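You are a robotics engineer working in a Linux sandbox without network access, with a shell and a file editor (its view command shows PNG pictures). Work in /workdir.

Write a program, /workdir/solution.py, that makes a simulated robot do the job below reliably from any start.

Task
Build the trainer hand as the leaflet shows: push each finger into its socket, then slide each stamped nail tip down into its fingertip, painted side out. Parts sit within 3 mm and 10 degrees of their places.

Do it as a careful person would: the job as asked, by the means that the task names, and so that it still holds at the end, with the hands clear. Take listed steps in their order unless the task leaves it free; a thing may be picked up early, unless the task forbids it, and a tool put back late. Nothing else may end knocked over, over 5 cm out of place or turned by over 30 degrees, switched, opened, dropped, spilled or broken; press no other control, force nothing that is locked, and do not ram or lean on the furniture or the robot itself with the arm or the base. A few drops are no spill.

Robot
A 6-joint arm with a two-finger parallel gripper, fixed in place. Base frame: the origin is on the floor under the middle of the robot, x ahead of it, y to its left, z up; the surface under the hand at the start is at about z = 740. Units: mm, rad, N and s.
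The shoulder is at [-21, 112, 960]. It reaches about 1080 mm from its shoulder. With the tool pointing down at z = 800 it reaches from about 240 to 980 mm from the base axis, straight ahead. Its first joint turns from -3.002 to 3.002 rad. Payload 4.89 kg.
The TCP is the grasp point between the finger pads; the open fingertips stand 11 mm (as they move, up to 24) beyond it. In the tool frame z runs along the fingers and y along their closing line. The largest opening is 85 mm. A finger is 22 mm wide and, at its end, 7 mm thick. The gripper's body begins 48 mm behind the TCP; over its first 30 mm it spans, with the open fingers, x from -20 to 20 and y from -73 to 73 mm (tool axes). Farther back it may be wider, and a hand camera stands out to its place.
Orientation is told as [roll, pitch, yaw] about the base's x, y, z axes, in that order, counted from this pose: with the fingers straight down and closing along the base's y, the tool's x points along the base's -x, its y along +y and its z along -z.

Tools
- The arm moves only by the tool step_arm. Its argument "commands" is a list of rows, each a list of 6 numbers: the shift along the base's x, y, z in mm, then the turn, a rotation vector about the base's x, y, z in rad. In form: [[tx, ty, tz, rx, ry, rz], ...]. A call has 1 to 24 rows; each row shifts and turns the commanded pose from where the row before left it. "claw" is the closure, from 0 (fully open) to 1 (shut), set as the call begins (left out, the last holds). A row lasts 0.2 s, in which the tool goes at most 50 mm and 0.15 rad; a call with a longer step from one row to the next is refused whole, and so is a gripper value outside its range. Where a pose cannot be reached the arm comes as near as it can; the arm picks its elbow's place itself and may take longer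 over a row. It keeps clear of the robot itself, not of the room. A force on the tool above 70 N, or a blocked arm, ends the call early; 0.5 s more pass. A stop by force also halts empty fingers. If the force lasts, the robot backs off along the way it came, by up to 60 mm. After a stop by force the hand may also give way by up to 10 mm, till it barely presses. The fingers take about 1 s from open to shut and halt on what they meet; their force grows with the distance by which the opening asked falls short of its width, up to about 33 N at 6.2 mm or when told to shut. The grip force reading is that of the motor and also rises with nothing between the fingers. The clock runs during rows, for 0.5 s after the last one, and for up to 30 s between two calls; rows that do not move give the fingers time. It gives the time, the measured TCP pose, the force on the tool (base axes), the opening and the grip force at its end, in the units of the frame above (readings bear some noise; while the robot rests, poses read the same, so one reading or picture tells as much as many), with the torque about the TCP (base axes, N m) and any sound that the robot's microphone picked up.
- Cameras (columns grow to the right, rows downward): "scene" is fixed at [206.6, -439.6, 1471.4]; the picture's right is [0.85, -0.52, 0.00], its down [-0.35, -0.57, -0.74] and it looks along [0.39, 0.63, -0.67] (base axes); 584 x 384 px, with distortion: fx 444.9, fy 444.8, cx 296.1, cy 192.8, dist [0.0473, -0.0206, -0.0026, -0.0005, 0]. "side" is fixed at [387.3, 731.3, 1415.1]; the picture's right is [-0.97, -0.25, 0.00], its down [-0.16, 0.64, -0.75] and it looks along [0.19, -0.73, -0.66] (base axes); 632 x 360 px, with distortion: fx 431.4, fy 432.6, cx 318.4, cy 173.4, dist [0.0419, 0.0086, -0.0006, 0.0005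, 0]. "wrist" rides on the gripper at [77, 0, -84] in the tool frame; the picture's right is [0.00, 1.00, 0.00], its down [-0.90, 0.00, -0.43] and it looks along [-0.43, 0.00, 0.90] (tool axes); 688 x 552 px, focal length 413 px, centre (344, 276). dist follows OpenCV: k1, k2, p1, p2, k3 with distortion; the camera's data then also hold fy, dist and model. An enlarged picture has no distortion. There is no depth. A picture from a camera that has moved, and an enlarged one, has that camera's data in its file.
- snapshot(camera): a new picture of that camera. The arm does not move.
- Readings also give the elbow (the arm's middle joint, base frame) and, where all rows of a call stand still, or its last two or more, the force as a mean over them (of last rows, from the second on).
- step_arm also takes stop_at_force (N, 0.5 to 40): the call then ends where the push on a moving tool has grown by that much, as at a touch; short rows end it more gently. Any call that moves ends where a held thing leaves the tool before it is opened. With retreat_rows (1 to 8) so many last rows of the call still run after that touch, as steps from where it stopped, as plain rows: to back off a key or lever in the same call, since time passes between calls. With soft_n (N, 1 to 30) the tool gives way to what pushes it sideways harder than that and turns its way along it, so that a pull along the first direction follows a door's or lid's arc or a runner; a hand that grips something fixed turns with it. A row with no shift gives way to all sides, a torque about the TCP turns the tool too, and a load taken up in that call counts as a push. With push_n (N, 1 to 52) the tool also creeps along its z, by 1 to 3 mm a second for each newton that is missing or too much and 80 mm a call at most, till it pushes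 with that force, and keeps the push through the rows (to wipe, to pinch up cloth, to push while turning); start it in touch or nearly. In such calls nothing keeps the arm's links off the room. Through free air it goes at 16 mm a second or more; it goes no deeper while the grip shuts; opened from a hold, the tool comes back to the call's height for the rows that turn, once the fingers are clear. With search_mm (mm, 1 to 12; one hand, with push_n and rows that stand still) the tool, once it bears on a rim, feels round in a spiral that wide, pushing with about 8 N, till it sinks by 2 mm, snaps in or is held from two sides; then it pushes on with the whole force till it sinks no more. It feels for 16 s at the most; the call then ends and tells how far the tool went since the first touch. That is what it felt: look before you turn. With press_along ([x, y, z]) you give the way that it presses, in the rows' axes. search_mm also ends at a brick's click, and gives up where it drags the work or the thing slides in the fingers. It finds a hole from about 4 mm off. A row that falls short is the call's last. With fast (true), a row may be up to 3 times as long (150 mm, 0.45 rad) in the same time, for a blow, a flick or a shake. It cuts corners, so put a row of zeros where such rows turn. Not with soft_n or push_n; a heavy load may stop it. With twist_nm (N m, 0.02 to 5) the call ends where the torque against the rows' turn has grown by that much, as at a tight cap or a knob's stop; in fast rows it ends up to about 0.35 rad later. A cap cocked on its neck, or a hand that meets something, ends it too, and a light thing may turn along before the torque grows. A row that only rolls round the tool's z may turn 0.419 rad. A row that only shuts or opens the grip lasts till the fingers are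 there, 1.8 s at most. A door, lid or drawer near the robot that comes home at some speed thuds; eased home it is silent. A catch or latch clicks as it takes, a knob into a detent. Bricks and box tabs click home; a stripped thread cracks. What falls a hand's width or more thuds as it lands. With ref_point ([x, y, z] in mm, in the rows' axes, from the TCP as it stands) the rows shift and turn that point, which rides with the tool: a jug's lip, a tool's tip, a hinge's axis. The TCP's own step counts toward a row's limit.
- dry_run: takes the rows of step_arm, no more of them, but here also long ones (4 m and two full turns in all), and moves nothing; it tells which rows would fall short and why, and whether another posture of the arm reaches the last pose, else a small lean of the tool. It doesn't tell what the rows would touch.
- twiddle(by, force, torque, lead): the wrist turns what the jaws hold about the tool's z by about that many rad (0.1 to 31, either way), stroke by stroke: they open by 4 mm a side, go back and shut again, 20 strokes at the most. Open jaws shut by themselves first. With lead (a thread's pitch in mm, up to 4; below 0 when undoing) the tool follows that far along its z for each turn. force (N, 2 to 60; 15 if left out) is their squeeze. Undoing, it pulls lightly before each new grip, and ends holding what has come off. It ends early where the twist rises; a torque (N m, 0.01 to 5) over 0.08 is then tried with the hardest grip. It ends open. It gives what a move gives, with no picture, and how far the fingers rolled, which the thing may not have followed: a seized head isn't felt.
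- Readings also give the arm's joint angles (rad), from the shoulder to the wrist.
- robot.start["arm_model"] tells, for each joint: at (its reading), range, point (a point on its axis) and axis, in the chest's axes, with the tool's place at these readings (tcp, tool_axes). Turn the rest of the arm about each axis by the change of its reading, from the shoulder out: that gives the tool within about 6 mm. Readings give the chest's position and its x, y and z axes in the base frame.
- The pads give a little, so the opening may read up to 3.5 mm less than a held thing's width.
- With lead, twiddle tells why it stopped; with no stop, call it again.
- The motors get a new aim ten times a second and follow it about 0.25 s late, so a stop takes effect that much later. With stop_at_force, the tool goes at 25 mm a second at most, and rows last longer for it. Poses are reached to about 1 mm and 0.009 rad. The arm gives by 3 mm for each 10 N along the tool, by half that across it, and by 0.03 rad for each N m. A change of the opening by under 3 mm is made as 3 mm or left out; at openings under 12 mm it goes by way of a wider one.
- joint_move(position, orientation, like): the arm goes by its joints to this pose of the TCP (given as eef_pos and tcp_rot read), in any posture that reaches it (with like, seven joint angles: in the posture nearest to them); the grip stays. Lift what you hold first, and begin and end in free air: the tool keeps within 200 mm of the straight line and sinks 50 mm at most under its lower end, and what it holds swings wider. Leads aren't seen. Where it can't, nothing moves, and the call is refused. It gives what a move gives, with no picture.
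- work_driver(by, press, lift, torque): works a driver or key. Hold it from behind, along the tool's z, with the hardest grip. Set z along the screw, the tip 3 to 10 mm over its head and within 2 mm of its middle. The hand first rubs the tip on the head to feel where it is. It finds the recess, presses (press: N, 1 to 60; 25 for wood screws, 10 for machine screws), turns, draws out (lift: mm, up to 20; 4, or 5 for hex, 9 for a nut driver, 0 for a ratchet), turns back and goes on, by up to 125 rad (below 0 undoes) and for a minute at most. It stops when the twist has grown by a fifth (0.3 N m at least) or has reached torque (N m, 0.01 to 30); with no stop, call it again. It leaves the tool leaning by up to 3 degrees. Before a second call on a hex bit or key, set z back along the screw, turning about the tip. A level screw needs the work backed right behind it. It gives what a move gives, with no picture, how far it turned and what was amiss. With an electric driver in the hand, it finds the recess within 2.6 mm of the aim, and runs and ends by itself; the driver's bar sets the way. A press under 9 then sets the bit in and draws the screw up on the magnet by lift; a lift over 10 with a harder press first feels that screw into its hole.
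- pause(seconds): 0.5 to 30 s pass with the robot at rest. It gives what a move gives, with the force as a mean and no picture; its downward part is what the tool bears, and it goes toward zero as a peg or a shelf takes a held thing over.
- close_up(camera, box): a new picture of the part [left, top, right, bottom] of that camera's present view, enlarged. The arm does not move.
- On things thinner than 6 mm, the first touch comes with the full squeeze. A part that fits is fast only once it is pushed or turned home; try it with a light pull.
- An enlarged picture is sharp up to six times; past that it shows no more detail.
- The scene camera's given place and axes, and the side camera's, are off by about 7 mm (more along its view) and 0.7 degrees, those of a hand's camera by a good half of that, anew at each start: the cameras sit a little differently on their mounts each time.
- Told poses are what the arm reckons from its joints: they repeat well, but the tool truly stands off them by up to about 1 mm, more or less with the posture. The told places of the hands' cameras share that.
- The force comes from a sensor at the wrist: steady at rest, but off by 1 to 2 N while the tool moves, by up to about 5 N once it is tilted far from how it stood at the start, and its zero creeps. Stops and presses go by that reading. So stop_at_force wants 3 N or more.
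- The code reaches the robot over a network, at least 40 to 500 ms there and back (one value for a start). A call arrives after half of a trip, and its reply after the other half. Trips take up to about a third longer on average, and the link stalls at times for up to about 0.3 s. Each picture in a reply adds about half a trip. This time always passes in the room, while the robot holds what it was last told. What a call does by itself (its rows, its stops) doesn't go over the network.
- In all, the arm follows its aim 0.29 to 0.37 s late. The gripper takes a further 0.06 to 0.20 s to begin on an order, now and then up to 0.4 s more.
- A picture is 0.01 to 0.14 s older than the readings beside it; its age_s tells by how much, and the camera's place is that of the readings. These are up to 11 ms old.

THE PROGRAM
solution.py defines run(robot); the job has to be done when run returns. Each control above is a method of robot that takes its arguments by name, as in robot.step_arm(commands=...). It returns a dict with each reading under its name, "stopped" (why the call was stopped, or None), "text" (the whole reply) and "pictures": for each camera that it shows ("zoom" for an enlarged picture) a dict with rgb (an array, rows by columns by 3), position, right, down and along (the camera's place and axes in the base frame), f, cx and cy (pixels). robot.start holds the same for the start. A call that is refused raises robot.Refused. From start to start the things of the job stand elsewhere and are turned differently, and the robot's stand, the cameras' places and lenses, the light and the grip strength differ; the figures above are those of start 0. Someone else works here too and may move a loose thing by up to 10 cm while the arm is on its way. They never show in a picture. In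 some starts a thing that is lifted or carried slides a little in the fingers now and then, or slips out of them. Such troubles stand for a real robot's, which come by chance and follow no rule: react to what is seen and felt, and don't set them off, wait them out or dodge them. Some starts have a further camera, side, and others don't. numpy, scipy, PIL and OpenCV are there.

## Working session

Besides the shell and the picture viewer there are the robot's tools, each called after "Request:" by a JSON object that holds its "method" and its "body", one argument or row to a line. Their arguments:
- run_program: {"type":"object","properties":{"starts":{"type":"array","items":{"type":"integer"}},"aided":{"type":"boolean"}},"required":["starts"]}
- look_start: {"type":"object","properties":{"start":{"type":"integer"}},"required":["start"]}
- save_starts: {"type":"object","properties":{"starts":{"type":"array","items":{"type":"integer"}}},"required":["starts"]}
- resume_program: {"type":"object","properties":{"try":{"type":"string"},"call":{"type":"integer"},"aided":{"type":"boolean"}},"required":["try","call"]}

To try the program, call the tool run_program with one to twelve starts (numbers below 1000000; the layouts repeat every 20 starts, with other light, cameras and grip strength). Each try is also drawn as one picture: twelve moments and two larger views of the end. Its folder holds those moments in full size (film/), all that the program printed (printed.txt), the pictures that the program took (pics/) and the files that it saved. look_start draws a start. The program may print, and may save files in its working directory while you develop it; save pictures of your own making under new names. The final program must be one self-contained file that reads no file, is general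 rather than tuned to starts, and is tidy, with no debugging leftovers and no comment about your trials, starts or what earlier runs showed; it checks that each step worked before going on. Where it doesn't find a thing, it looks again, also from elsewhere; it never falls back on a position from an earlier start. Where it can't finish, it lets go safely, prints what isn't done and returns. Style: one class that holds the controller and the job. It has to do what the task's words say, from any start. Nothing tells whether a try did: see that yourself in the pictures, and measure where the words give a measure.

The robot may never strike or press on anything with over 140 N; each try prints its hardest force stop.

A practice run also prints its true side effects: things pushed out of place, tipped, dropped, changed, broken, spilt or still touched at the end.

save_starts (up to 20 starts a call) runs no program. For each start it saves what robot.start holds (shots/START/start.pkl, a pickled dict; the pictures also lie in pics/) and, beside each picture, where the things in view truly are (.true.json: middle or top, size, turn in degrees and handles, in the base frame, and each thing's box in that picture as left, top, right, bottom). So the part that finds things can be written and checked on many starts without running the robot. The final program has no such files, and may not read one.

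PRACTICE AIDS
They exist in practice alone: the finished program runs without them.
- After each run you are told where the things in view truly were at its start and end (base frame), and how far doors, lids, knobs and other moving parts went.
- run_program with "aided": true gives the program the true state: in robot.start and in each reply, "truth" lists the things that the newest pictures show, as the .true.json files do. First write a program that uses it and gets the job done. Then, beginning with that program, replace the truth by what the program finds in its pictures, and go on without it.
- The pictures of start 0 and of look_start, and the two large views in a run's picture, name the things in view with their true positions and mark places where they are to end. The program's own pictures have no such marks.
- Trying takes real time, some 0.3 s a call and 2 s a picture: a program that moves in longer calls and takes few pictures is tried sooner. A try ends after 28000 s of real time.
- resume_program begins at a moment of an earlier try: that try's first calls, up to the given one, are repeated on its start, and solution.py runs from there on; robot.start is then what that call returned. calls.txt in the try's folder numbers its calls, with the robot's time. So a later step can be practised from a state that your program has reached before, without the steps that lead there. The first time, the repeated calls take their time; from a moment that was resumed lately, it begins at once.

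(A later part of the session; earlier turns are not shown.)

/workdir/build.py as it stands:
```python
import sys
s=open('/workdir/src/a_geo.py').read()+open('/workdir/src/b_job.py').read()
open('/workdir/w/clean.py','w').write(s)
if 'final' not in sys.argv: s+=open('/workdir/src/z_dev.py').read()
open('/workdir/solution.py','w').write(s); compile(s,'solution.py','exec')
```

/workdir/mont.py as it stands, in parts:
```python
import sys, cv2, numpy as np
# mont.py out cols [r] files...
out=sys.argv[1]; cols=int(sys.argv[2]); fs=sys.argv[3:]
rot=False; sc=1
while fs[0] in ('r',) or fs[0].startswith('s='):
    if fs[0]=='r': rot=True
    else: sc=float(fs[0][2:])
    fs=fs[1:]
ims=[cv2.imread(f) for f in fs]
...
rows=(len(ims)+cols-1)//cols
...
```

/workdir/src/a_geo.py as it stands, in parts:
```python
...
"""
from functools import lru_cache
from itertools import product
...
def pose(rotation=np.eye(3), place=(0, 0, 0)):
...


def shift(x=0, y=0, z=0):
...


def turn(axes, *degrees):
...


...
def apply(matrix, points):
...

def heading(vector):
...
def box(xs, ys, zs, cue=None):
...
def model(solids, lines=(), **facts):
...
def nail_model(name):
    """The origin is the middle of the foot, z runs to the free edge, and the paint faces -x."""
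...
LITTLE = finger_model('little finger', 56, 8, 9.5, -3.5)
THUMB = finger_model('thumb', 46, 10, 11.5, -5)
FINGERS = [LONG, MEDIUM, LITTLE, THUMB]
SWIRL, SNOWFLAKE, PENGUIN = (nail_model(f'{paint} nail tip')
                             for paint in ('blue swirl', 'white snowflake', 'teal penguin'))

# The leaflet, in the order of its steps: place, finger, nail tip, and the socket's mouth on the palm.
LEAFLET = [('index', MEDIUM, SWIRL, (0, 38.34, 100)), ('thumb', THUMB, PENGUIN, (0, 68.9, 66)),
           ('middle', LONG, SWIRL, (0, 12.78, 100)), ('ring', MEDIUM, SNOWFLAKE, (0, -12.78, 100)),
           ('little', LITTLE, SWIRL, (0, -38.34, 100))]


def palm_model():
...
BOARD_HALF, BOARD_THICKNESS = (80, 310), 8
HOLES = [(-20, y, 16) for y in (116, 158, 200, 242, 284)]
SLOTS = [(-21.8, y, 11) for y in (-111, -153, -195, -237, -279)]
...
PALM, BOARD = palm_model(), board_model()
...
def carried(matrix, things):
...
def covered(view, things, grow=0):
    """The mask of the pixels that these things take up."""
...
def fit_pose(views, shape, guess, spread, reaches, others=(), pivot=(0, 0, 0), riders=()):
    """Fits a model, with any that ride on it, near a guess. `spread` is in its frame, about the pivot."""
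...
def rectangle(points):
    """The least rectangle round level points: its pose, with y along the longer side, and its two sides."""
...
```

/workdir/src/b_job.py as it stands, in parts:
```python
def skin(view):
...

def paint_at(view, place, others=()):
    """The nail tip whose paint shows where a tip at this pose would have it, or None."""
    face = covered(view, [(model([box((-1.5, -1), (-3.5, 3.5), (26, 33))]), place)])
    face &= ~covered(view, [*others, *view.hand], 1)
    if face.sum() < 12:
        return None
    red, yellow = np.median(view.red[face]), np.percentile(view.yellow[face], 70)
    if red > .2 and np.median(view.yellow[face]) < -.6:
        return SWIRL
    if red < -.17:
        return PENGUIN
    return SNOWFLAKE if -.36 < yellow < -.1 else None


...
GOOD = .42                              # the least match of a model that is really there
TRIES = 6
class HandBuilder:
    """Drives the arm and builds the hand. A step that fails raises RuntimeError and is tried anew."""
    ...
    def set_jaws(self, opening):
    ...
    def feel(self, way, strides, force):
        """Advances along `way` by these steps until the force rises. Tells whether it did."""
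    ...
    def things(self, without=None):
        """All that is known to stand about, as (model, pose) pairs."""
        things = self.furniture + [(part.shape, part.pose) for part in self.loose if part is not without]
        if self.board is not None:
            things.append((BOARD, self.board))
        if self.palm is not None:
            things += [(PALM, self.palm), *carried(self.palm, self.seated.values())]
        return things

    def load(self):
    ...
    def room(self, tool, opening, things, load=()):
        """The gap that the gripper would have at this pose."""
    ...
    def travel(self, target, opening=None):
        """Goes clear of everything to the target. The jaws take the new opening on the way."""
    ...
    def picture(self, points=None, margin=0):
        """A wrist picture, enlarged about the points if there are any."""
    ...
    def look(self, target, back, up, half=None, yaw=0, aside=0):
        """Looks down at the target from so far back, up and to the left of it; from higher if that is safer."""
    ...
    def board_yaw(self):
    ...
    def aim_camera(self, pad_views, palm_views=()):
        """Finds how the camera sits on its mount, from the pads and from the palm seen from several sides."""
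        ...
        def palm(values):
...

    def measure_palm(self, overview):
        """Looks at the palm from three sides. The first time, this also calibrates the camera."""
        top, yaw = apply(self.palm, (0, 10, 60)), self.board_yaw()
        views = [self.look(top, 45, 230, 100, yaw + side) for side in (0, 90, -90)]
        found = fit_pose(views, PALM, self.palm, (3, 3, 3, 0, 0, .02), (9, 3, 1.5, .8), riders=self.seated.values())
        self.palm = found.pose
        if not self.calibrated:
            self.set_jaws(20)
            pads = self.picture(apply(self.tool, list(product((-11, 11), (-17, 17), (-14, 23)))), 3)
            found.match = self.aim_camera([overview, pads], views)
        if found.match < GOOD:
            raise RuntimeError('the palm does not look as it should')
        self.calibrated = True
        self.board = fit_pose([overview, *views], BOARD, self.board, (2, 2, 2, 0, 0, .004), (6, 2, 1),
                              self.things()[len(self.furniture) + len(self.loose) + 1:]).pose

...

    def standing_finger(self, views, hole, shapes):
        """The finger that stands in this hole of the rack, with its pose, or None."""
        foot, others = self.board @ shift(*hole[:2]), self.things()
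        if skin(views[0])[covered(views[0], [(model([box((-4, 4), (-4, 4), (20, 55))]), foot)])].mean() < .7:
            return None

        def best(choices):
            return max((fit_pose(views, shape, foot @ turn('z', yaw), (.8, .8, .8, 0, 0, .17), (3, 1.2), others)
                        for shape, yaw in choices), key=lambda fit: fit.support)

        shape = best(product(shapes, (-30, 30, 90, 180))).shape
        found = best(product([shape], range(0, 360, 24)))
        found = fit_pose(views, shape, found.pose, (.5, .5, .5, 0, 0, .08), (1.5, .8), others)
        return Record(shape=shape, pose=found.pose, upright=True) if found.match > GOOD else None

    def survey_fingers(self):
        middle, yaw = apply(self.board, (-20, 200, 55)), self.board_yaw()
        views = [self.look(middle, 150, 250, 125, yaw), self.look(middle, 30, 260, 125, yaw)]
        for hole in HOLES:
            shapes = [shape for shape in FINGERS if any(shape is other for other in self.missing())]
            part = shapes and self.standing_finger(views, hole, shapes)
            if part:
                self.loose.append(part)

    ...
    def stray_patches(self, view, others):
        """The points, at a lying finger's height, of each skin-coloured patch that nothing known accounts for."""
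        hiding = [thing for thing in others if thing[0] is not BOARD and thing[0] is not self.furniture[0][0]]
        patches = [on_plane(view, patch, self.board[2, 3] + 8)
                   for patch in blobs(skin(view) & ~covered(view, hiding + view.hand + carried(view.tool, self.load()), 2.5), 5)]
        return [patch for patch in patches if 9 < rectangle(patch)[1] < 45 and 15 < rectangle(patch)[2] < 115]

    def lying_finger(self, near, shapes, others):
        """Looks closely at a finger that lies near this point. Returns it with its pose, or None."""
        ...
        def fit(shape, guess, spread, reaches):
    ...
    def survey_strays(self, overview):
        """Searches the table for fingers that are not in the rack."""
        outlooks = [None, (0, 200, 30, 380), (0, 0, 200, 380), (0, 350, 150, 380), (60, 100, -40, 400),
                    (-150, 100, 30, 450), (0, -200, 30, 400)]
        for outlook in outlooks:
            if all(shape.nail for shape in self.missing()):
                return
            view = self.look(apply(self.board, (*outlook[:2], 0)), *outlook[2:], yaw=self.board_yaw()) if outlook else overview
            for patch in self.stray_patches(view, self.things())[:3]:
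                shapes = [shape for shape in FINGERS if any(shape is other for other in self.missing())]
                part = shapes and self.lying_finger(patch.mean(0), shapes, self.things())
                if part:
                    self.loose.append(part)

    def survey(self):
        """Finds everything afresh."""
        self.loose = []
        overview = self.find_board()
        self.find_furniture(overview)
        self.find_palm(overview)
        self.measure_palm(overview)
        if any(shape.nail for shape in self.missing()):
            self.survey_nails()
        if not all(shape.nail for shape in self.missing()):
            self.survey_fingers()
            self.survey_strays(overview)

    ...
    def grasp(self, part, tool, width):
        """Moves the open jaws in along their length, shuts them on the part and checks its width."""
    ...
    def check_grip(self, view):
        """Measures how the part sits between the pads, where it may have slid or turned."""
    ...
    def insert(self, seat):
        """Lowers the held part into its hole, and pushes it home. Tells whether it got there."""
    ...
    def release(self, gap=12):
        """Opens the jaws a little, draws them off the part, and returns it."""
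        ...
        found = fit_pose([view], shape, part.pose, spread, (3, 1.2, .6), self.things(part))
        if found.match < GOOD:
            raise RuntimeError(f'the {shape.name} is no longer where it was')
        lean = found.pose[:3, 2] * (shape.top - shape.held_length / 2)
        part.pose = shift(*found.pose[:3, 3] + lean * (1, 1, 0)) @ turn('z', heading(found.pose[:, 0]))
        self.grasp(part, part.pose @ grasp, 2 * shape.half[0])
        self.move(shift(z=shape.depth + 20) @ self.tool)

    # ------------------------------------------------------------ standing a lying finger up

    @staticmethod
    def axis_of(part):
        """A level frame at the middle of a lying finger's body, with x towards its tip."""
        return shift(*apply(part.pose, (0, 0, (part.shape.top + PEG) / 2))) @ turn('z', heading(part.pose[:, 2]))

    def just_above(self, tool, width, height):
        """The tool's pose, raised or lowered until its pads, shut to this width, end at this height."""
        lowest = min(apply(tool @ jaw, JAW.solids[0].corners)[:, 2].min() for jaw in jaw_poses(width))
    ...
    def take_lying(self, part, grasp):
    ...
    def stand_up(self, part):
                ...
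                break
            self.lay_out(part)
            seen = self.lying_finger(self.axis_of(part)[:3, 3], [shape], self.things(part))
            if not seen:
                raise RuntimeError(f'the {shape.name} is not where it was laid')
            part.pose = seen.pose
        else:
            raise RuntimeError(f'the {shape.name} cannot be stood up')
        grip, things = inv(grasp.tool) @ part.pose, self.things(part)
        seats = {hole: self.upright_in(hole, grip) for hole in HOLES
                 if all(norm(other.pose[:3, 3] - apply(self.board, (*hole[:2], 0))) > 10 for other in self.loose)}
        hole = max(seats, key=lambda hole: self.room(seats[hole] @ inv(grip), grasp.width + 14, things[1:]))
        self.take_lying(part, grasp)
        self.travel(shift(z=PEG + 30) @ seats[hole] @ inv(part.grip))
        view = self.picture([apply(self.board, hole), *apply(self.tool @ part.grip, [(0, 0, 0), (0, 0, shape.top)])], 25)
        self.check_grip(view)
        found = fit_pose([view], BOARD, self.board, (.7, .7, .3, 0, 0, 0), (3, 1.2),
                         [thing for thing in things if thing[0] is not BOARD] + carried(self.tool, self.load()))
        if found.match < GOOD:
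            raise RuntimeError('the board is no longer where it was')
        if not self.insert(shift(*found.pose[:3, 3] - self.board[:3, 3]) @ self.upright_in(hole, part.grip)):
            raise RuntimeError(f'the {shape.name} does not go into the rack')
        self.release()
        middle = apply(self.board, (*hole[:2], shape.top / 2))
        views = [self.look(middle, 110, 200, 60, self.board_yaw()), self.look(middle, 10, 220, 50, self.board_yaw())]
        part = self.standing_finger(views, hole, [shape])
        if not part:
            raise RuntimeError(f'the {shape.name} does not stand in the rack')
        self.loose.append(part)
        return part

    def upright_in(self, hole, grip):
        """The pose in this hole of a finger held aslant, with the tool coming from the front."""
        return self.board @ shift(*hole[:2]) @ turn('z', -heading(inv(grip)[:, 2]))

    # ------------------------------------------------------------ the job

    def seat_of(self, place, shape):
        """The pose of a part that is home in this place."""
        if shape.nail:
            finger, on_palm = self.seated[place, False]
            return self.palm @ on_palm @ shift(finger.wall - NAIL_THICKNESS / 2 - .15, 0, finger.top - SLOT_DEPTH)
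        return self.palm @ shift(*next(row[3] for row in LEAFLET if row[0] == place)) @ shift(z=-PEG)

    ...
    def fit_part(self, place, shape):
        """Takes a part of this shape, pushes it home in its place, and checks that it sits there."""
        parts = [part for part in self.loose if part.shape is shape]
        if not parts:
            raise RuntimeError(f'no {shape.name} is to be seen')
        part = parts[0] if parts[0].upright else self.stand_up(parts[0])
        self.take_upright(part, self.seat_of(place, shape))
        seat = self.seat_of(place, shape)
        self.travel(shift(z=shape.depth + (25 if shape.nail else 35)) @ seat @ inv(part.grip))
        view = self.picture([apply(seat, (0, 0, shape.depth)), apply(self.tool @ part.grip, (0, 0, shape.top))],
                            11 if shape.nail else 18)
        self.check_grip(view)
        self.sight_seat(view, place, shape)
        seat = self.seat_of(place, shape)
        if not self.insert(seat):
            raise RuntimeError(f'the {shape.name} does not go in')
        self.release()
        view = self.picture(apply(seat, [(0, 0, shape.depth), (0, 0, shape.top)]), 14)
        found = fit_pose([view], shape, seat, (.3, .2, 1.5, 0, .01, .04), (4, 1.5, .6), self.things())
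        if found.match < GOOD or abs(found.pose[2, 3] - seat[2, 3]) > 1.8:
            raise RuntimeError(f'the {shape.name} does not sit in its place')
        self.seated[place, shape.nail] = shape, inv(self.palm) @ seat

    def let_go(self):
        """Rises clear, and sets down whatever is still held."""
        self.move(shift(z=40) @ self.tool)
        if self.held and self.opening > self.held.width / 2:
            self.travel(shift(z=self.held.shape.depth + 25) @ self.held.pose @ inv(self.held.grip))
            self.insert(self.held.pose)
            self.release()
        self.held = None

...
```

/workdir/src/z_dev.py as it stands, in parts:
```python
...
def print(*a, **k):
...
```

```bash
cd /workdir; wc -l solution.py src/*; cut -c1-420 runs/012_start3/log.txt; tail -5 runs/012_start3/calls.txt | cut -c1-300; python mont.py w/m.png 4 s=0.65 runs/012_start3/o0{00,01,02,03,04,05,06,07,08,09,10,11,12,13,14,15}.jpg
```

```text
  1194 solution.py
   467 src/a_geo.py
   670 src/b_job.py
    57 src/z_dev.py
  2388 total
[4] picture 0 look [ 596.95   49.53 1153.56]
[4]    fit aim_camera  [0] [ 2.29  3.2  -3.5  -0.09 -0.02  0.2 ] 0.77 72
[6] picture 1 look [ 569.38  172.79 1153.49]
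[6]    fit aim_camera  [1] [ 0.08 -0.06  0.02 -0.03 -0.04  0.01] 0.77 72
[6]    fit find_board  [1] [ 0.12  0.08  2.05 -0.01] 0.7 742
[10] picture 2 look [625.98 184.07 952.15]
[14] picture 3 look [595.41 216.59 951.9 ]
[21] picture 4 look [595.2  152.78 951.62]
[21]    fit measure_palm  [2, 3, 4] [-0.21  0.14  0.9   0.01] 0.7 603
[25] picture 5 measure_palm [595.09 152.78 951.62]
[25]    fit aim_camera  [1, 2, 3, 4, 5] [ 0.05 -0.05  0.09 -0.05  0.    0.06  0.09 -0.    0.36 -0.06] 0.77 898
[25]    fit measure_palm  [1, 2, 3, 4] [ 0.47  0.22 -0.22 -0.07] 0.77 1321
[30] picture 6 look [458.31 -15.72 892.7 ]
[30]    fit survey_nails blue swirl nail tip [6] [-0.09  0.02 -0.09 -1.45] 0.9 13
[30]    fit survey_nails blue swirl nail tip [6] [-0.01 -0.01 -0.01 -0.58] 0.64 8
[30]    fit survey_nails blue swirl nail tip [6] [-0.1   0.04 -0.12 -1.4 ] 0.89 19
[30]    fit survey_nails blue swirl nail tip [6] [-0.09  0.03 -0.12 -1.37] 0.75 13
[30]    fit survey_nails blue swirl nail tip [6] [-0.09  0.13 -0.14 -1.23] 0.84 17
[34] picture 7 look [501.49 379.41 967.78]
[36] picture 8 look [621.9  379.26 977.22]
[36]    fit standing_finger medium finger [7, 8] [-0.02  0.02 -0.06  0.29] 0.65 67
[36]    fit standing_finger little finger [7, 8] [-0.17  0.03  0.27 -1.21] 0.66 61
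[36]    fit standing_finger medium finger [7, 8] [ 0.01 -0.01 -0.04 -0.05] 0.68 71
[36]    fit standing_finger long finger [7, 8] [-0.02 -0.02  0.1   0.71] 0.69 81
[41] picture 9 look [674.24 448.81 910.92]
[43] picture 10 look [674.7  536.17 910.74]
[43]    fit lying_finger thumb [9, 10] [-0.15  0.03 -0.05 -0.01 -0.26  5.81] 0.62 67
[43] survey [594.17 179.16 747.21] -0.12 [594.23 174.42 747.75] -0.1 [ 2.42  3.09 -3.39 -3.06 -0.88  4.91] [('blue s', [572.0, 68.0, 747.0], 0), ('white ', [572.0, 26.0, 747.0], 0), ('blue s', [572.0, -16.0, 747.0], 0), ('teal p', [572.0, -58.0, 747.0], 0), ('blue s', [572.0, -100.0, 747.0], 0), ('medium', [574.0, 295.0, 747.0], 26), ('little', [574.0, 337.0, 748.0], 9), ('medium', [574.0, 379.0, 747.0], -22), ('long
[47] picture 11 take_upright [573.3  294.44 868.17]
[47]    fit take_upright medium finger [11] [ 0.25  0.19 -0.05  2.1 ] 0.59 21
[51]    feel 8 None [574.14 295.18 836.67] [0.2, -0.1, 0.3] 31.4 foot 
[54] grasped medium finger 17.5 17.0 [ 0.1   0.1  -0.33]
[58] picture 12 fit_part [594.09 213.38 971.72]
[58]    fit check_grip medium finger [12] [-0.1   0.01 -0.24 -0.05 -0.2   0.33] 0.52 10
[58]    fit check_grip medium finger [12] [ 1.11 -0.02 -1.55 -0.07 -0.85  0.15] 0.53 12
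[58]    fit sight_seat  [12] [-0.13  0.25  0.13 -0.02] 0.77 109
[69]    feel 6 None [594.83 213.01 919.95] [-1.2, -1.4, 4.8] 17.5 foot [594.45 212.72 830.53]
[71]    feel 8 stopped in row 7: the force on the tool changed by as much as was asked; the commanded pose now lies on the row's line, as far along as the tool got [594.83 213.01 919.95] [-0.3, -1.2, 0.9] 17.5 foot [594.45 212.9  830.52]
[71] insert True [594.19 213.   831.88] [ 0.26 -0.1  -1.35]
[75] picture 13 fit_part [594.64 212.96 954.87]
[75]    fit fit_part medium finger [13] [-0.05 -0.03 -1.03  0.06  0.56] 0.4 -9
[75] !! index, medium finger: the medium finger does not sit in its place
[83] picture 14 look [ 571.    179.24 1152.47]
[83]    fit find_board  [14] [ 0.13  0.06  2.1  -0.09] 0.71 758
[86] picture 15 look [626.81 184.54 952.41]
[90] picture 16 look [595.03 215.98 951.  ]
[98] picture 17 look [594.39 151.44 952.07]
[98]    fit measure_palm  [15, 16, 17] [-0.66  0.15  1.87  0.06] 0.62 455
[98]    fit measure_palm  [14, 15, 16, 17] [-0.12  0.11  0.12 -0.01] 0.76 1297
[102] picture 18 look [459.04 -15.87 892.96]
[102]    fit survey_nails blue swirl nail tip [18] [-0.1  -0.19 -0.11 -1.57] 0.89 12
[102]    fit survey_nails blue swirl nail tip [18] [-0.03 -0.18 -0.05 -0.77] 0.63 8
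[102]    fit survey_nails blue swirl nail tip [18] [-0.11 -0.05 -0.13 -1.61] 0.88 18
[102]    fit survey_nails blue swirl nail tip [18] [-0.1   0.08 -0.13 -1.64] 0.74 12
[102]    fit survey_nails blue swirl nail tip [18] [-0.11  0.22 -0.15 -1.49] 0.82 17
[106] picture 19 look [501.01 379.1  968.39]
[108] picture 20 look [621.63 379.46 977.61]
[108]    fit standing_finger little finger [19, 20] [-0.18  0.03  0.25  0.72] 0.67 64
[108]    fit standing_finger medium finger [19, 20] [ 0.01 -0.01 -0.01 -0.04] 0.7 78
[108]    fit standing_finger long finger [19, 20] [ 0.01 -0.02  0.08  0.34] 0.7 86
[112] picture 21 look [673.81 448.33 910.83]
[114] picture 22 look [674.33 535.96 911.12]
[114]    fit lying_finger thumb [21, 22] [-0.07 -0.04 -0.02 -0.07 -0.15 -1.67] 0.6 52
[118] picture 23 look [ 641.82  379.08 1043.2 ]
[121] picture 24 look [ 470.82  180.14 1042.97]
[125] picture 25 look [774.64 230.36 911.31]
[129] picture 26 look [ 521.85  529.72 1042.77]
[132] !! index, medium finger: the arm did not get there (None)
71 125.1 s close_up
72 129.1 s step_arm
73 129.4 s snapshot
74 131.6 s step_arm
75 132.7 s step_arm
```

View /workdir/w/m.png

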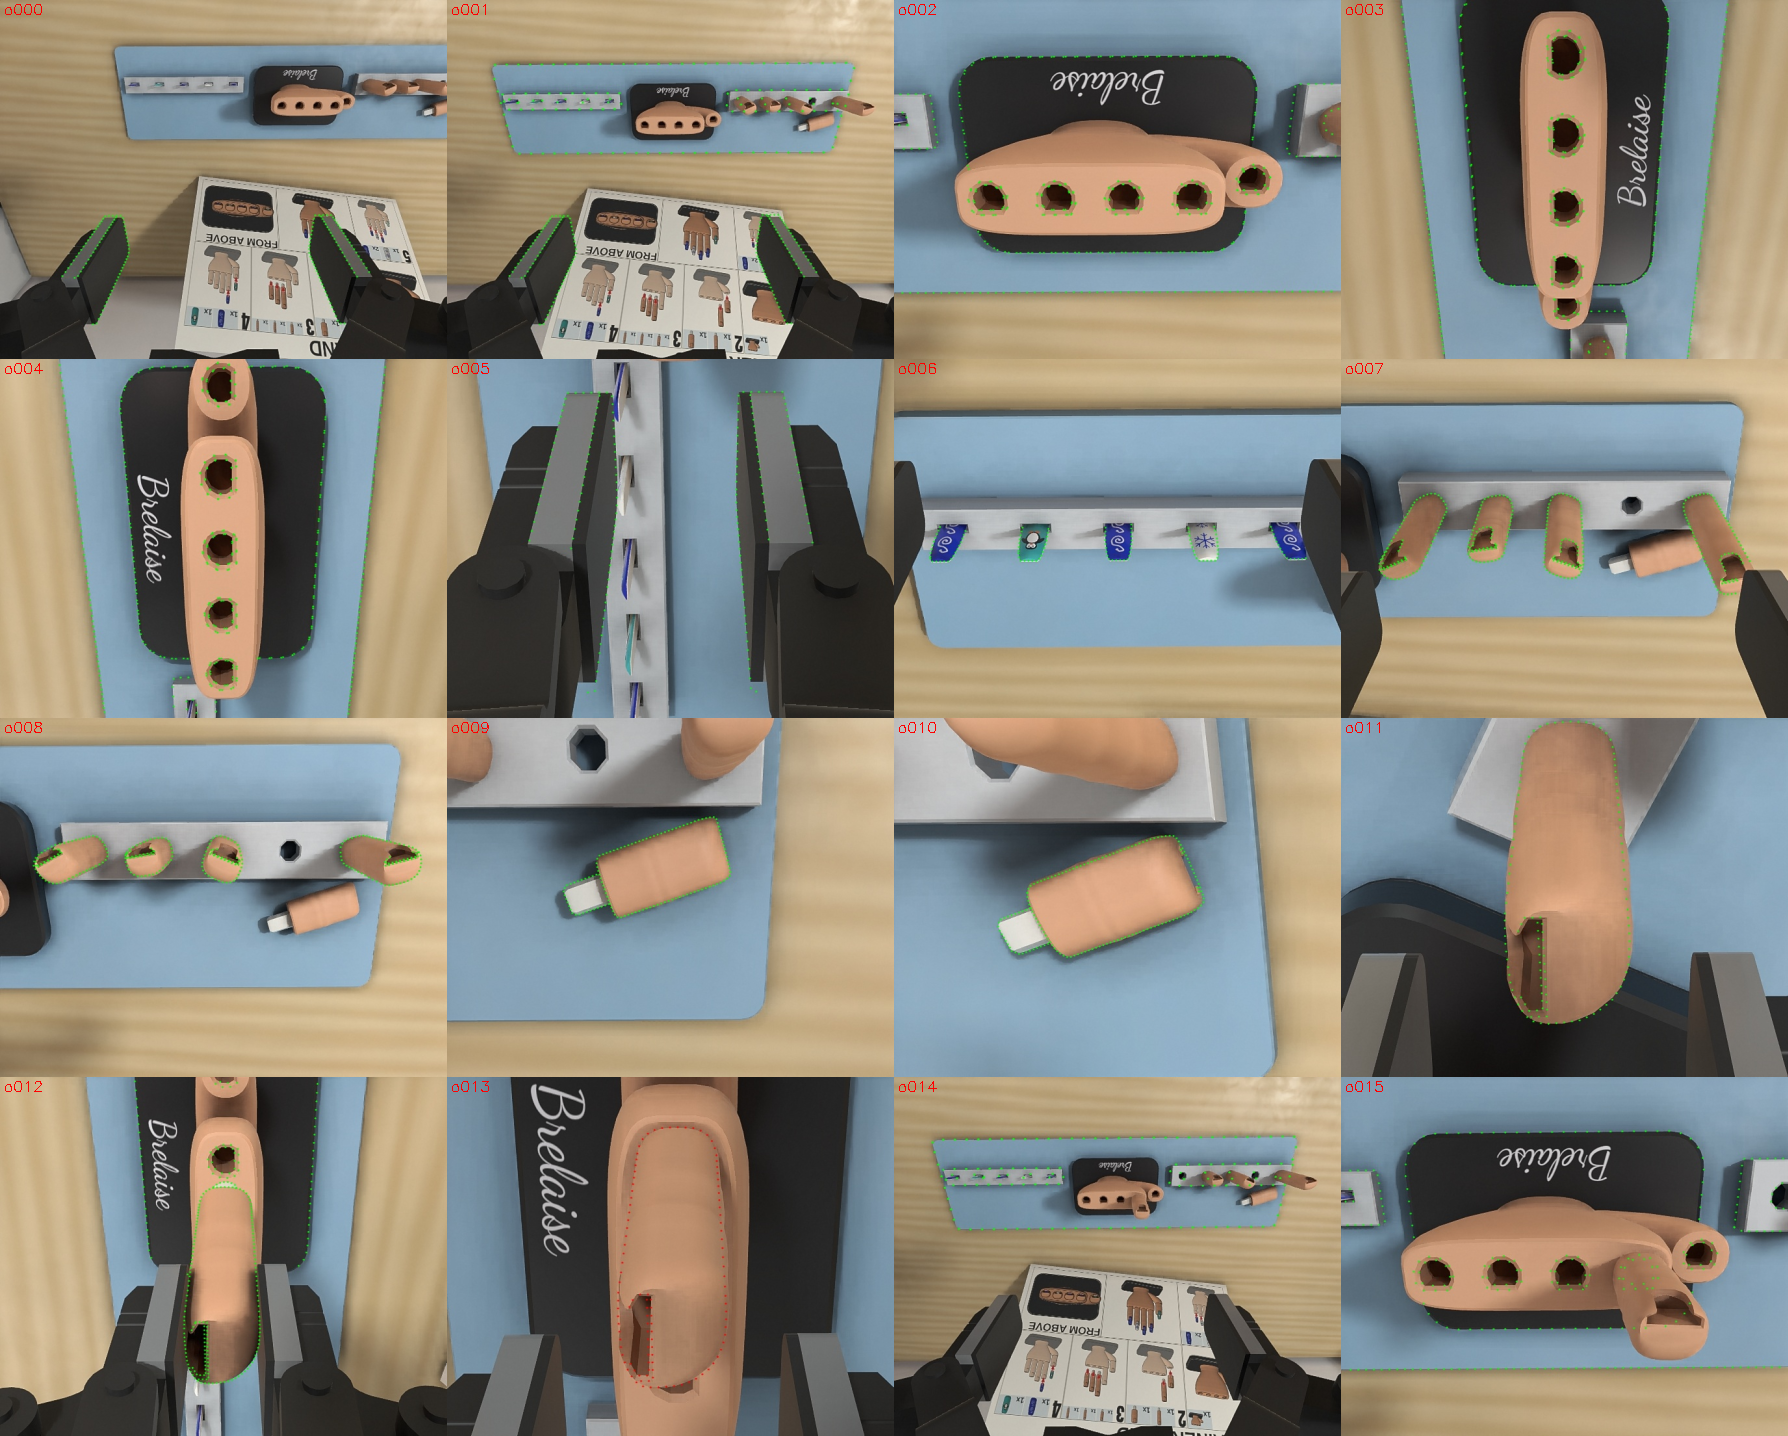

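```bash
cd /workdir; cat > ed.py <<'E'
def sub(f,*pairs):
    p='/workdir/src/'+f; s=open(p).read()
    for a,b in zip(pairs[::2],pairs[1::2]):
        assert s.count(a)==1,(s.count(a),a); s=s.replace(a,b)
    open(p,'w').write(s)
def between(f,a,b,new):
    p='/workdir/src/'+f; s=open(p).read(); i=s.index(a); j=s.index(b,i+1) if b else len(s); open(p,'w').write(s[:i]+new+s[j:])
E
python - <<'E'
from ed import *
sub('a_geo.py',"""           ('little', LITTLE, SWIRL, (0, -38.34, 100))]
""","""           ('little', LITTLE, SWIRL, (0, -38.34, 100))]
JOB = [(row[0], row[column]) for column in (1, 2) for row in LEAFLET]
""")
between('b_job.py',"    def measure_palm(","    def standing_finger(",'''    def look_at_hand(self):
        return self.look(apply(self.palm, (0, 12, 115)), 130, 250, 105, heading(self.palm[:, 0]))

    def measure_palm(self, overview):
        """Looks at the palm from three sides. The first time, this also calibrates the camera."""
        top, yaw = apply(self.palm, (0, 10, 60)), self.board_yaw()
        views = [self.look(top, 45, 240, 105, yaw + side) for side in (-90, 90)] + [self.look_at_hand()]
        found = fit_pose(views, PALM, self.palm, (3, 3, 3, 0, 0, .02), (9, 3, 1.5, .8), riders=self.seated.values())
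        self.palm = found.pose
        if not self.calibrated:
            self.set_jaws(20)
            pads = self.picture(apply(self.tool, list(product((-11, 11), (-17, 17), (-14, 23)))), 3)
            found.match = self.aim_camera([overview, pads], views)
        if found.match < GOOD:
            raise RuntimeError('the palm does not look as it should')
        self.calibrated = True
        self.board = fit_pose([overview, *views], BOARD, self.board, (2, 2, 2, 0, 0, .004), (6, 2, 1), self.hand()).pose
        self.check_hand(views[-1])

    def check_hand(self, view):
        """Notes which parts sit in their places. One that stands proud counts as loose."""
        known, self.seated = self.seated, {}
        for place, shape in JOB:
            key = place, shape.nail
            if shape.nail and (place, False) not in self.seated:
                continue
            seat = self.palm @ known[key][1] if key in known else self.seat_of(place, shape)
            others = [(PALM, self.palm), *carried(view.tool, self.load()),
                      *carried(self.palm, [thing for other, thing in {**known, **self.seated}.items() if other != key])]
            found = max((fit_pose([view], shape, shift(z=rise) @ seat, (.3, .5, 1.5, 0, 0, .04), (4, 1.5, .8), others)
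                         for rise in (0, 5, 10)), key=lambda fit: fit.support)
            shows = paint_at(view, found.pose) is shape if shape.nail else skin_at(view, shape, found.pose)
            if shows and found.match > GOOD:
                if found.pose[2, 3] - self.seat_of(place, shape)[2, 3] < 2:
                    self.seated[key] = shape, inv(self.palm) @ seat
                else:
                    self.loose.append(Record(shape=shape, pose=found.pose, upright=True))

    def missing(self, kinds):
        """Those of these kinds of which a part is neither fitted nor found."""
        found = [part.shape for part in self.loose] + [shape for shape, _ in (*self.seated.values(), *self.load())]
        return [kind for kind in kinds if sum(shape is kind for shape in found) < sum(shape is kind for _, shape in JOB)]

''')
sub('b_job.py',
"""        if skin(views[0])[covered(views[0], [(model([box((-4, 4), (-4, 4), (20, 55))]), foot)])].mean() < .7:
""","""        if not skin_at(views[0], THUMB, foot):
""",
'''def paint_at(''','''def skin_at(view, shape, place):
    """Whether skin shows where an upright finger at this pose would have it."""
    body = covered(view, [(model([box((-5, -4), (-5, 5), (shape.top - 35, shape.top - 18))]), place)])
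    return body.any() and skin(view)[body].mean() > .7


def paint_at(''',
"""        if self.palm is not None:
            things += [(PALM, self.palm), *carried(self.palm, self.seated.values())]
        return things
""","""        return things + self.hand()

    def hand(self):
        return [] if self.palm is None else [(PALM, self.palm), *carried(self.palm, self.seated.values())]
""",
"""            shapes = [shape for shape in FINGERS if any(shape is other for other in self.missing())]
            part = shapes and self.standing_finger(views, hole, shapes)
""","""            part = self.missing(FINGERS) and self.standing_finger(views, hole, self.missing(FINGERS))
""",
"""            if all(shape.nail for shape in self.missing()):
                return
""","""            if not self.missing(FINGERS):
                return
""",
"""                shapes = [shape for shape in FINGERS if any(shape is other for other in self.missing())]
                part = shapes and self.lying_finger(patch.mean(0), shapes, self.things())
""","""                part = self.missing(FINGERS) and self.lying_finger(patch.mean(0), self.missing(FINGERS), self.things())
""",
"""        if any(shape.nail for shape in self.missing()):""","""        if self.missing(NAILS):""",
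"""        if not all(shape.nail for shape in self.missing()):""","""        if self.missing(FINGERS):""",
"""        return [patch for patch in patches if 9 < rectangle(patch)[1] < 45 and 15 < rectangle(patch)[2] < 115]
""","""        return [patch for patch in patches if 9 < rectangle(patch)[1] < 45 and 15 < rectangle(patch)[2] < 115
                and (abs(apply(inv(self.board), patch.mean(0))[:2]) < np.add(BOARD_HALF, 190)).all()]
""",
"""        if found.match < GOOD or abs(found.pose[2, 3] - seat[2, 3]) > 1.8:
            raise RuntimeError(f'the {shape.name} does not sit in its place')
        self.seated[place, shape.nail] = shape, inv(self.palm) @ seat
""","""        self.seated[place, shape.nail] = shape, inv(self.palm) @ seat
        if found.match < GOOD or abs(found.pose[2, 3] - seat[2, 3]) > 1.8:
            self.check_hand(self.look_at_hand())
        if (place, shape.nail) not in self.seated:
            raise RuntimeError(f'the {shape.name} does not sit in its place')
""")
sub('a_geo.py',"""SWIRL, SNOWFLAKE, PENGUIN = (nail_model(f'{paint} nail tip')
                             for paint in ('blue swirl', 'white snowflake', 'teal penguin'))
""","""NAILS = [nail_model(f'{paint} nail tip') for paint in ('blue swirl', 'white snowflake', 'teal penguin')]
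SWIRL, SNOWFLAKE, PENGUIN = NAILS
""")
between('b_job.py',"    def let_go(",None,'''    def put_back(self):
        """Stands the held part in the rack again or, failing that, sets it down in front of the board."""
        part = self.held
        free = self.free_holes(part.shape)
        if free and abs((self.tool @ part.grip)[2, 2]) > .5:
            hole = min(free, key=lambda hole: norm(apply(self.board, hole) - part.pose[:3, 3]))
            if self.rack(hole, self.board @ shift(*hole[:2]) @ turn('z', heading(part.pose[:, 0]) - self.board_yaw())):
                return
        self.travel(shift(*apply(self.board, (-130, 60, 125))) @ pose(self.tool[:3, :3]))
        self.feel((0, 0, -1), [4] * 40, 4)
        self.release(20)

    def recover(self):
        """Gets clear, frees the jaws and finds everything afresh."""
        if self.held and self.opening < self.held.width / 2:
            self.held = None
        self.survey()
        if self.held:
            self.put_back()
            self.survey()

    def undone(self):
        return [(place, shape) for place, shape in JOB if (place, shape.nail) not in self.seated]

    def run(self):
        setbacks, surveyed, finished = Counter(), False, False
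        while not finished and setbacks['survey'] < TRIES:
            step = 'survey'
            try:
                if not surveyed:
                    self.recover()
                    surveyed = True
                steps = [(place, shape) for place, shape in self.undone() if setbacks[place, shape.nail] < TRIES
                         and (not shape.nail or (place, False) in self.seated)]
                if steps:
                    step = steps[0][0], steps[0][1].nail
                    self.fit_part(*steps[0])
                    continue
                fitted = len(self.seated)
                self.check_hand(self.look_at_hand())
                if len(self.seated) < fitted:
                    raise RuntimeError('a part has left its place')
                finished = True
            except (RuntimeError, self.robot.Refused) as trouble:
                print(f'Setback: {trouble}')
                setbacks[step] += 1
                surveyed = False
        if self.held:
            self.feel((0, 0, -1), [4] * 130, 4)
            self.set_jaws(min(85, self.opening + 20))
        self.step([[0, 0, 30, 0, 0, 0]] * 3)
        for place, shape in self.undone():
            print(f'Not done: the {shape.name} ({place})')


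def run(robot):
    HandBuilder(robot).run()
''')
between('b_job.py',"        grip, things = inv(grasp.tool) @ part.pose","        middle = apply(self.board, (*hole[:2], shape.top / 2))",'''        grip, things = inv(grasp.tool) @ part.pose, self.things(part)[1:]
        from_front = turn('z', -heading(inv(grip)[:, 2]))
        hole = max(self.free_holes(shape), key=lambda hole: self.room(
            self.board @ shift(*hole[:2]) @ from_front @ inv(grip), grasp.width + 14, things))
        self.take_lying(part, grasp)
        if not self.rack(hole, self.board @ shift(*hole[:2]) @ from_front):
            raise RuntimeError(f'the {shape.name} does not go into the rack')
''')
between('b_job.py',"    def upright_in(","    # ------------------------------------------------------------ the job",'')
sub('b_job.py',"""    # ------------------------------------------------------------ standing a lying finger up
""","""    def free_holes(self, shape):
        return [hole for hole in (SLOTS if shape.nail else HOLES)
                if all(norm(part.pose[:3, 3] - apply(self.board, (*hole[:2], 0))) > 10 for part in self.loose)]

    def rack(self, hole, seat):
        \"\"\"Stands the held part in this hole of its rack and lets go of it. Tells whether it went in.\"\"\"
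        part = self.held
        self.travel(shift(z=hole[2] + 30) @ seat @ inv(part.grip))
        view = self.picture([apply(self.board, hole), apply(self.tool @ part.grip, (0, 0, part.shape.top))], 30)
        self.check_grip(view)
        others = [thing for thing in self.things() if thing[0] is not BOARD] + carried(self.tool, self.load())
        found = fit_pose([view], BOARD, self.board, (.7, .7, .3, 0, 0, 0), (3, 1.2), others)
        if found.match < GOOD:
            raise RuntimeError('the board is no longer where it was')
        if not self.insert(shift(*found.pose[:3, 3] - self.board[:3, 3]) @ seat):
            return False
        self.release()
        return True

    # ------------------------------------------------------------ standing a lying finger up
""")
sub('a_geo.py',"from functools import","from collections import Counter\nfrom functools import")
E
python build.py
```

```text
(no output)
```

Request:
{"method": "run_program", "body": {
  "starts": [3,6]
}}

```text
start 3: the program ran to its end; ended at 178 s after 101 calls; force stops 0; side effects: none; picture: runs/013_start3/film.png
truly, at the start (base frame, mm): trainer long finger middle [575.0, 464.0, 798.0], turned -76.0 degrees; trainer thumb middle [615.0, 440.0, 758.0], turned -162.0 degrees; trainer medium finger middle [575.0, 380.0, 791.0], turned -112.0 degrees; trainer little finger middle [575.0, 338.0, 784.0], turned -82.0 degrees; trainer medium finger middle [575.0, 296.0, 791.0], turned -65.0 degrees; blue swirl nail tip middle [573.0, 69.0, 765.0], turned -90.0 degrees; white snowflake nail tip middle [573.0, 27.0, 765.0], turned -90.0 degrees; blue swirl nail tip middle [573.0, -15.0, 765.0], turned -90.0 degrees; teal penguin nail tip middle [573.0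, -57.0, 765.0], turned -90.0 degrees; blue swirl nail tip middle [573.0, -99.0, 765.0], turned -90.0 degrees; trainer palm middle [595.0, 181.0, 798.0], turned -90.0 degrees; blue parts board middle [595.0, 180.0, 752.0], turned -90.0 degrees; trainer hand leaflet middle [877.0, 197.0, 873.0], turned -98.0 degrees
truly, at the end (base frame, mm): trainer long finger middle [575.0, 464.0, 798.0], turned -76.0 degrees; trainer thumb middle [615.0, 440.0, 758.0], turned -162.0 degrees; trainer medium finger middle [575.0, 380.0, 791.0], turned -112.0 degrees; trainer little finger middle [575.0, 338.0, 784.0], turned -82.0 degrees; trainer medium finger middle [595.0, 214.0, 875.0], turned -90.0 degrees; blue swirl nail tip middle [573.0, 69.0, 765.0], turned -90.0 degrees; white snowflake nail tip middle [573.0, 27.0, 765.0], turned -90.0 degrees; blue swirl nail tip middle [573.0, -15.0, 765.0], turned -90.0 degrees; teal penguin nail tip middle [573.0, -57.0, 765.0], turned -90.0 degrees; blue swirl nail tip middle [573.0, -99.0, 765.0], turned -90.0 degrees
Setback: there is no room to take the thumb
Setback: there is no room to take the thumb
Setback: the arm did not get there (None)
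Setback: the arm did not get there (None)
Setback: the arm did not get there (None)
Setback: there is no room to take the thumb
Setback: the arm did not get there (None)
Setback: the arm did not get there (None)
Setback: the arm did not get there (None)
Not done: the thumb (thumb)
Not done: the long finger (middle)
Not done: the medium finger (ring)
Not done: the little finger (little)
Not done: the blue swirl nail tip (index)
Not done: the teal penguin nail tip (thumb)
Not done: the blue swirl nail tip (middle)
Not done: the white snowflake nail tip (ring)
Not done: the blue swirl nail tip (little)
clock 177.8 real 225 cpu 11 pictures 34

start 6: the program crashed; ended at 192 s after 109 calls; force stops 0; side effects: hand thumb is still touched; picture: runs/013_start6/film.png
truly, at the start (base frame, mm): trainer long finger middle [725.0, 364.0, 798.0], turned -76.0 degrees; trainer thumb middle [685.0, 344.0, 758.0], turned -31.0 degrees; trainer medium finger middle [725.0, 280.0, 791.0], turned -112.0 degrees; trainer little finger middle [725.0, 238.0, 784.0], turned -82.0 degrees; trainer medium finger middle [725.0, 196.0, 791.0], turned -65.0 degrees; blue swirl nail tip middle [723.0, -31.0, 765.0], turned -90.0 degrees; white snowflake nail tip middle [723.0, -73.0, 765.0], turned -90.0 degrees; blue swirl nail tip middle [723.0, -115.0, 765.0], turned -90.0 degrees; teal penguin nail tip middle [723.0, -157.0, 765.0], turned -90.0 degrees; blue swirl nail tip middle [723.0, -199.0, 765.0], turned -90.0 degrees; trainer palm middle [745.0, 81.0, 798.0], turned -90.0 degrees; blue parts board middle [745.0, 80.0, 752.0], turned -90.0 degrees
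truly, at the end (base frame, mm): trainer long finger middle [725.0, 364.0, 798.0], turned -76.0 degrees; trainer thumb middle [610.0, -115.0, 859.0], turned 178.0 degrees; trainer medium finger middle [725.0, 280.0, 791.0], turned -112.0 degrees; trainer little finger middle [725.0, 238.0, 784.0], turned -82.0 degrees; trainer medium finger middle [745.0, 114.0, 875.0], turned -90.0 degrees; blue swirl nail tip middle [723.0, -31.0, 765.0], turned -90.0 degrees; white snowflake nail tip middle [723.0, -73.0, 765.0], turned -90.0 degrees; blue swirl nail tip middle [723.0, -115.0, 765.0], turned -90.0 degrees; teal penguin nail tip middle [723.0, -157.0, 765.0], turned -90.0 degrees; blue swirl nail tip middle [723.0, -199.0, 765.0], turned -90.0 degrees; trainer palm middle [745.0, 81.0, 798.0], turned -90.0 degrees; blue parts board middle [745.0, 80.0, 752.0], turned -90.0 degrees
Setback: the thumb does not sit in the jaws as it should
clock 192.2 real 293 cpu 7 pictures 29
Traceback (most recent call last):
  File "solution.py", line 1249, in run
    try: b.run()
         ~~~~~^^
  File "solution.py", line 1170, in run
    self.recover()
    ~~~~~~~~~~~~^^
  File "solution.py", line 1156, in recover
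    self.survey()
    ~~~~~~~~~~~^^
  File "solution.py", line 1235, in new
    r = old(self, *a, **k); after(self, r, *a, **k); return r
  File "solution.py", line 858, in survey
    self.survey_nails()
    ~~~~~~~~~~~~~~~~~^^
  File "solution.py", line 798, in survey_nails
    found = fit_pose([view], SWIRL, place, (.3, .6, .3, 0, .03, 0), (2.5, 1), self.things())
  File "solution.py", line 435, in fit_pose
    result = fit_edges(items, lambda values: eyes @ placed(values) @ mounts, spread[free], reaches)
  File "solution.py", line 1227, in fit_edges
    _say('   fit', who, getattr(items[0][1], 'name', ''), sorted({i[0].id for i in items}), r.values * np.where(np.array(spread) < .19, 57.3, 1) if who != 'check_grip' else r.values * [1, 1, 1, 57.3, 57.3, 57.3], round(float(r.match), 2), round(float(r.support)))
                                                                                                                                                                                                                                               ~~~~~^^^^^^^^^^^^^^^^^^
OverflowError: cannot convert float infinity to integer
```

```bash
cd /workdir; cat > lg.sh <<'E'
#!/bin/bash
# lg.sh run_start from_time to_time
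awk -v a=${2:-0} -v b=${3:-99999} '{t=substr($1,2)+0; if(t>=a&&t<=b)print}' runs/$1/log.txt | grep -v "survey_nails\|measure_palm\|fit standing_finger" | sed 's/the force on the tool changed by as much as was asked; the commanded pose now lies on the row.s line, as far along as the tool got/F/' | cut -c1-${4:-200}
E
chmod +x lg.sh; ./lg.sh 013_start3 72 135; echo; ./lg.sh 013_start6 75 160; grep -c dry_run runs/013_start3/calls.txt; n=$(grep "check_grip thumb" runs/013_start6/log.txt | head -1 | sed 's/.*thumb \[\([0-9]*\)\].*/\1/'); python mont.py w/m.png 3 s=0.7 $(for k in $(seq $((n-5)) $n); do printf "runs/013_start6/o%03d.jpg " $k; done)
```

```text
[72]    feel 8 stopped in row 8: F [594.74 212.76 921.05] [0.2, -1.0, 0.8] 17.2 foot [594.53 212.12 830.65]
[72] insert True [594.2  212.85 831.72] [ 0.33 -0.73 -1.06]
[76] picture 13 fit_part [594.52 213.38 955.92]
[76]    fit fit_part medium finger [13] [ 0.13 -0.03 -0.28  0.02  0.  ] 0.39 -10
[80] picture 14 look [ 540.69  187.34 1027.9 ]
[80] == DONE index medium finger
[80] !! Setback: there is no room to take the thumb
[85] picture 15 look [ 570.85  179.56 1152.66]
[85]    fit find_board  [15] [-0.23  0.14  2.11 -0.04] 0.71 770
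[90] picture 16 look [594.66 152.32 960.95]
[97] picture 17 look [594.62 216.53 961.86]
[102] picture 18 look [ 542.25  186.13 1025.93]
[105] picture 19 look [457.57 -15.1  893.6 ]
[109] picture 20 look [502.41 379.32 967.21]
[112] picture 21 look [621.43 378.65 977.34]
[116] picture 22 look [674.33 448.29 911.01]
[118] picture 23 look [673.92 535.85 910.84]
[118]    fit lying_finger thumb [22, 23] [-0.02  0.03 -0.01 -0.06 -0.21  6.14] 0.64 74
[118] survey [594.1  179.18 747.41] -0.15 [594.19 174.3  747.76] -0.19 [ 2.53  3.07 -3.32 -3.16 -1.64  5.45] [('blue s', [572.0, 68.0, 747.0], 0), ('white ', [572.0, 26.0, 747.0], 0), ('blue s', [572.
[118] !! Setback: there is no room to take the thumb
[122] !! Setback: the arm did not get there (None)
[125] !! Setback: the arm did not get there (None)
[127] !! Setback: the arm did not get there (None)
[132] picture 24 look [ 596.24   50.09 1153.23]
[134] picture 25 look [ 571.01  174.1  1153.25]
[134]    fit find_board  [25] [0.03 0.12 2.21 0.  ] 0.71 768

[79] picture 15 take_lying [653.63 292.97 804.35]
[79]    fit take_lying thumb [15] [-0.21  0.05 -0.38  0.21  0.17  0.04] 0.56 19
[84]    feel 8 None [666.92 314.98 773.74] [0.0, -1.8, -2.2] 36.8 foot 
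[86] grasped thumb 22.8 23.0 [-0.12 -0.29 -0.19]
[98]    feel 5 None [594.22 306.78 765.94] [-1.1, 0.9, 2.4] 22.8 foot [594.21 241.59 749.38]
[106] picture 16 look [656.78 280.16 905.26]
[108] picture 17 look [580.41 370.3  911.48]
[108]    fit lying_finger thumb [16, 17] [-0.38  0.16 -0.04 -0.35 -0.19  7.16] 0.71 93
[113] picture 18 take_lying [595.03 318.52 792.91]
[113]    fit take_lying thumb [18] [-0.14 -0.21 -0.05 -0.12  0.18 -1.35] 0.55 17
[118]    feel 8 None [594.73 290.06 765.35] [-1.2, 1.8, 2.0] 36.8 foot 
[120] grasped thumb 22.8 23.0 [ 0.24 -0.42 -0.08]
[126] picture 19 rack [707.29 195.71 842.11]
[126]    fit check_grip thumb [19] [ 0.27 -0.01  0.08  0.06  0.06 -0.61] 0.7 28
[126]    fit check_grip thumb [19] [ 0.34 -0.   -0.34  0.04  3.5  -0.38] 0.66 24
[126]    fit rack  [19] [0.06 0.8  0.04] 0.63 86
[136]    feel 6 stopped in row 19: F [709.03 196.66 797.15] [-0.1, -0.5, -0.2] 22.8 foot [725.29 196.65 748.78]
[138]    feel 8 stopped in row 8: F [708.93 196.56 797.05] [0.0, -0.6, 0.1] 22.8 foot [725.19 196.61 748.68]
[138] insert True [724.69 196.42 748.16] [0.51 0.2  0.51]
[144] picture 20 look [692.   195.58 894.22]
[147] picture 21 look [791.7  194.96 914.5 ]
[151] picture 22 take_upright [724.46 196.76 845.94]
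[151]    fit take_upright thumb [22] [-0.12 -0.68 -0.1   1.8 ] 0.45 0
[155]    feel 8 None [724.41 196.75 814.23] [-0.9, -0.3, 0.4] 34.0 foot 
[158] grasped thumb 19.6 20 [-0.37  0.   -0.26]
0
```

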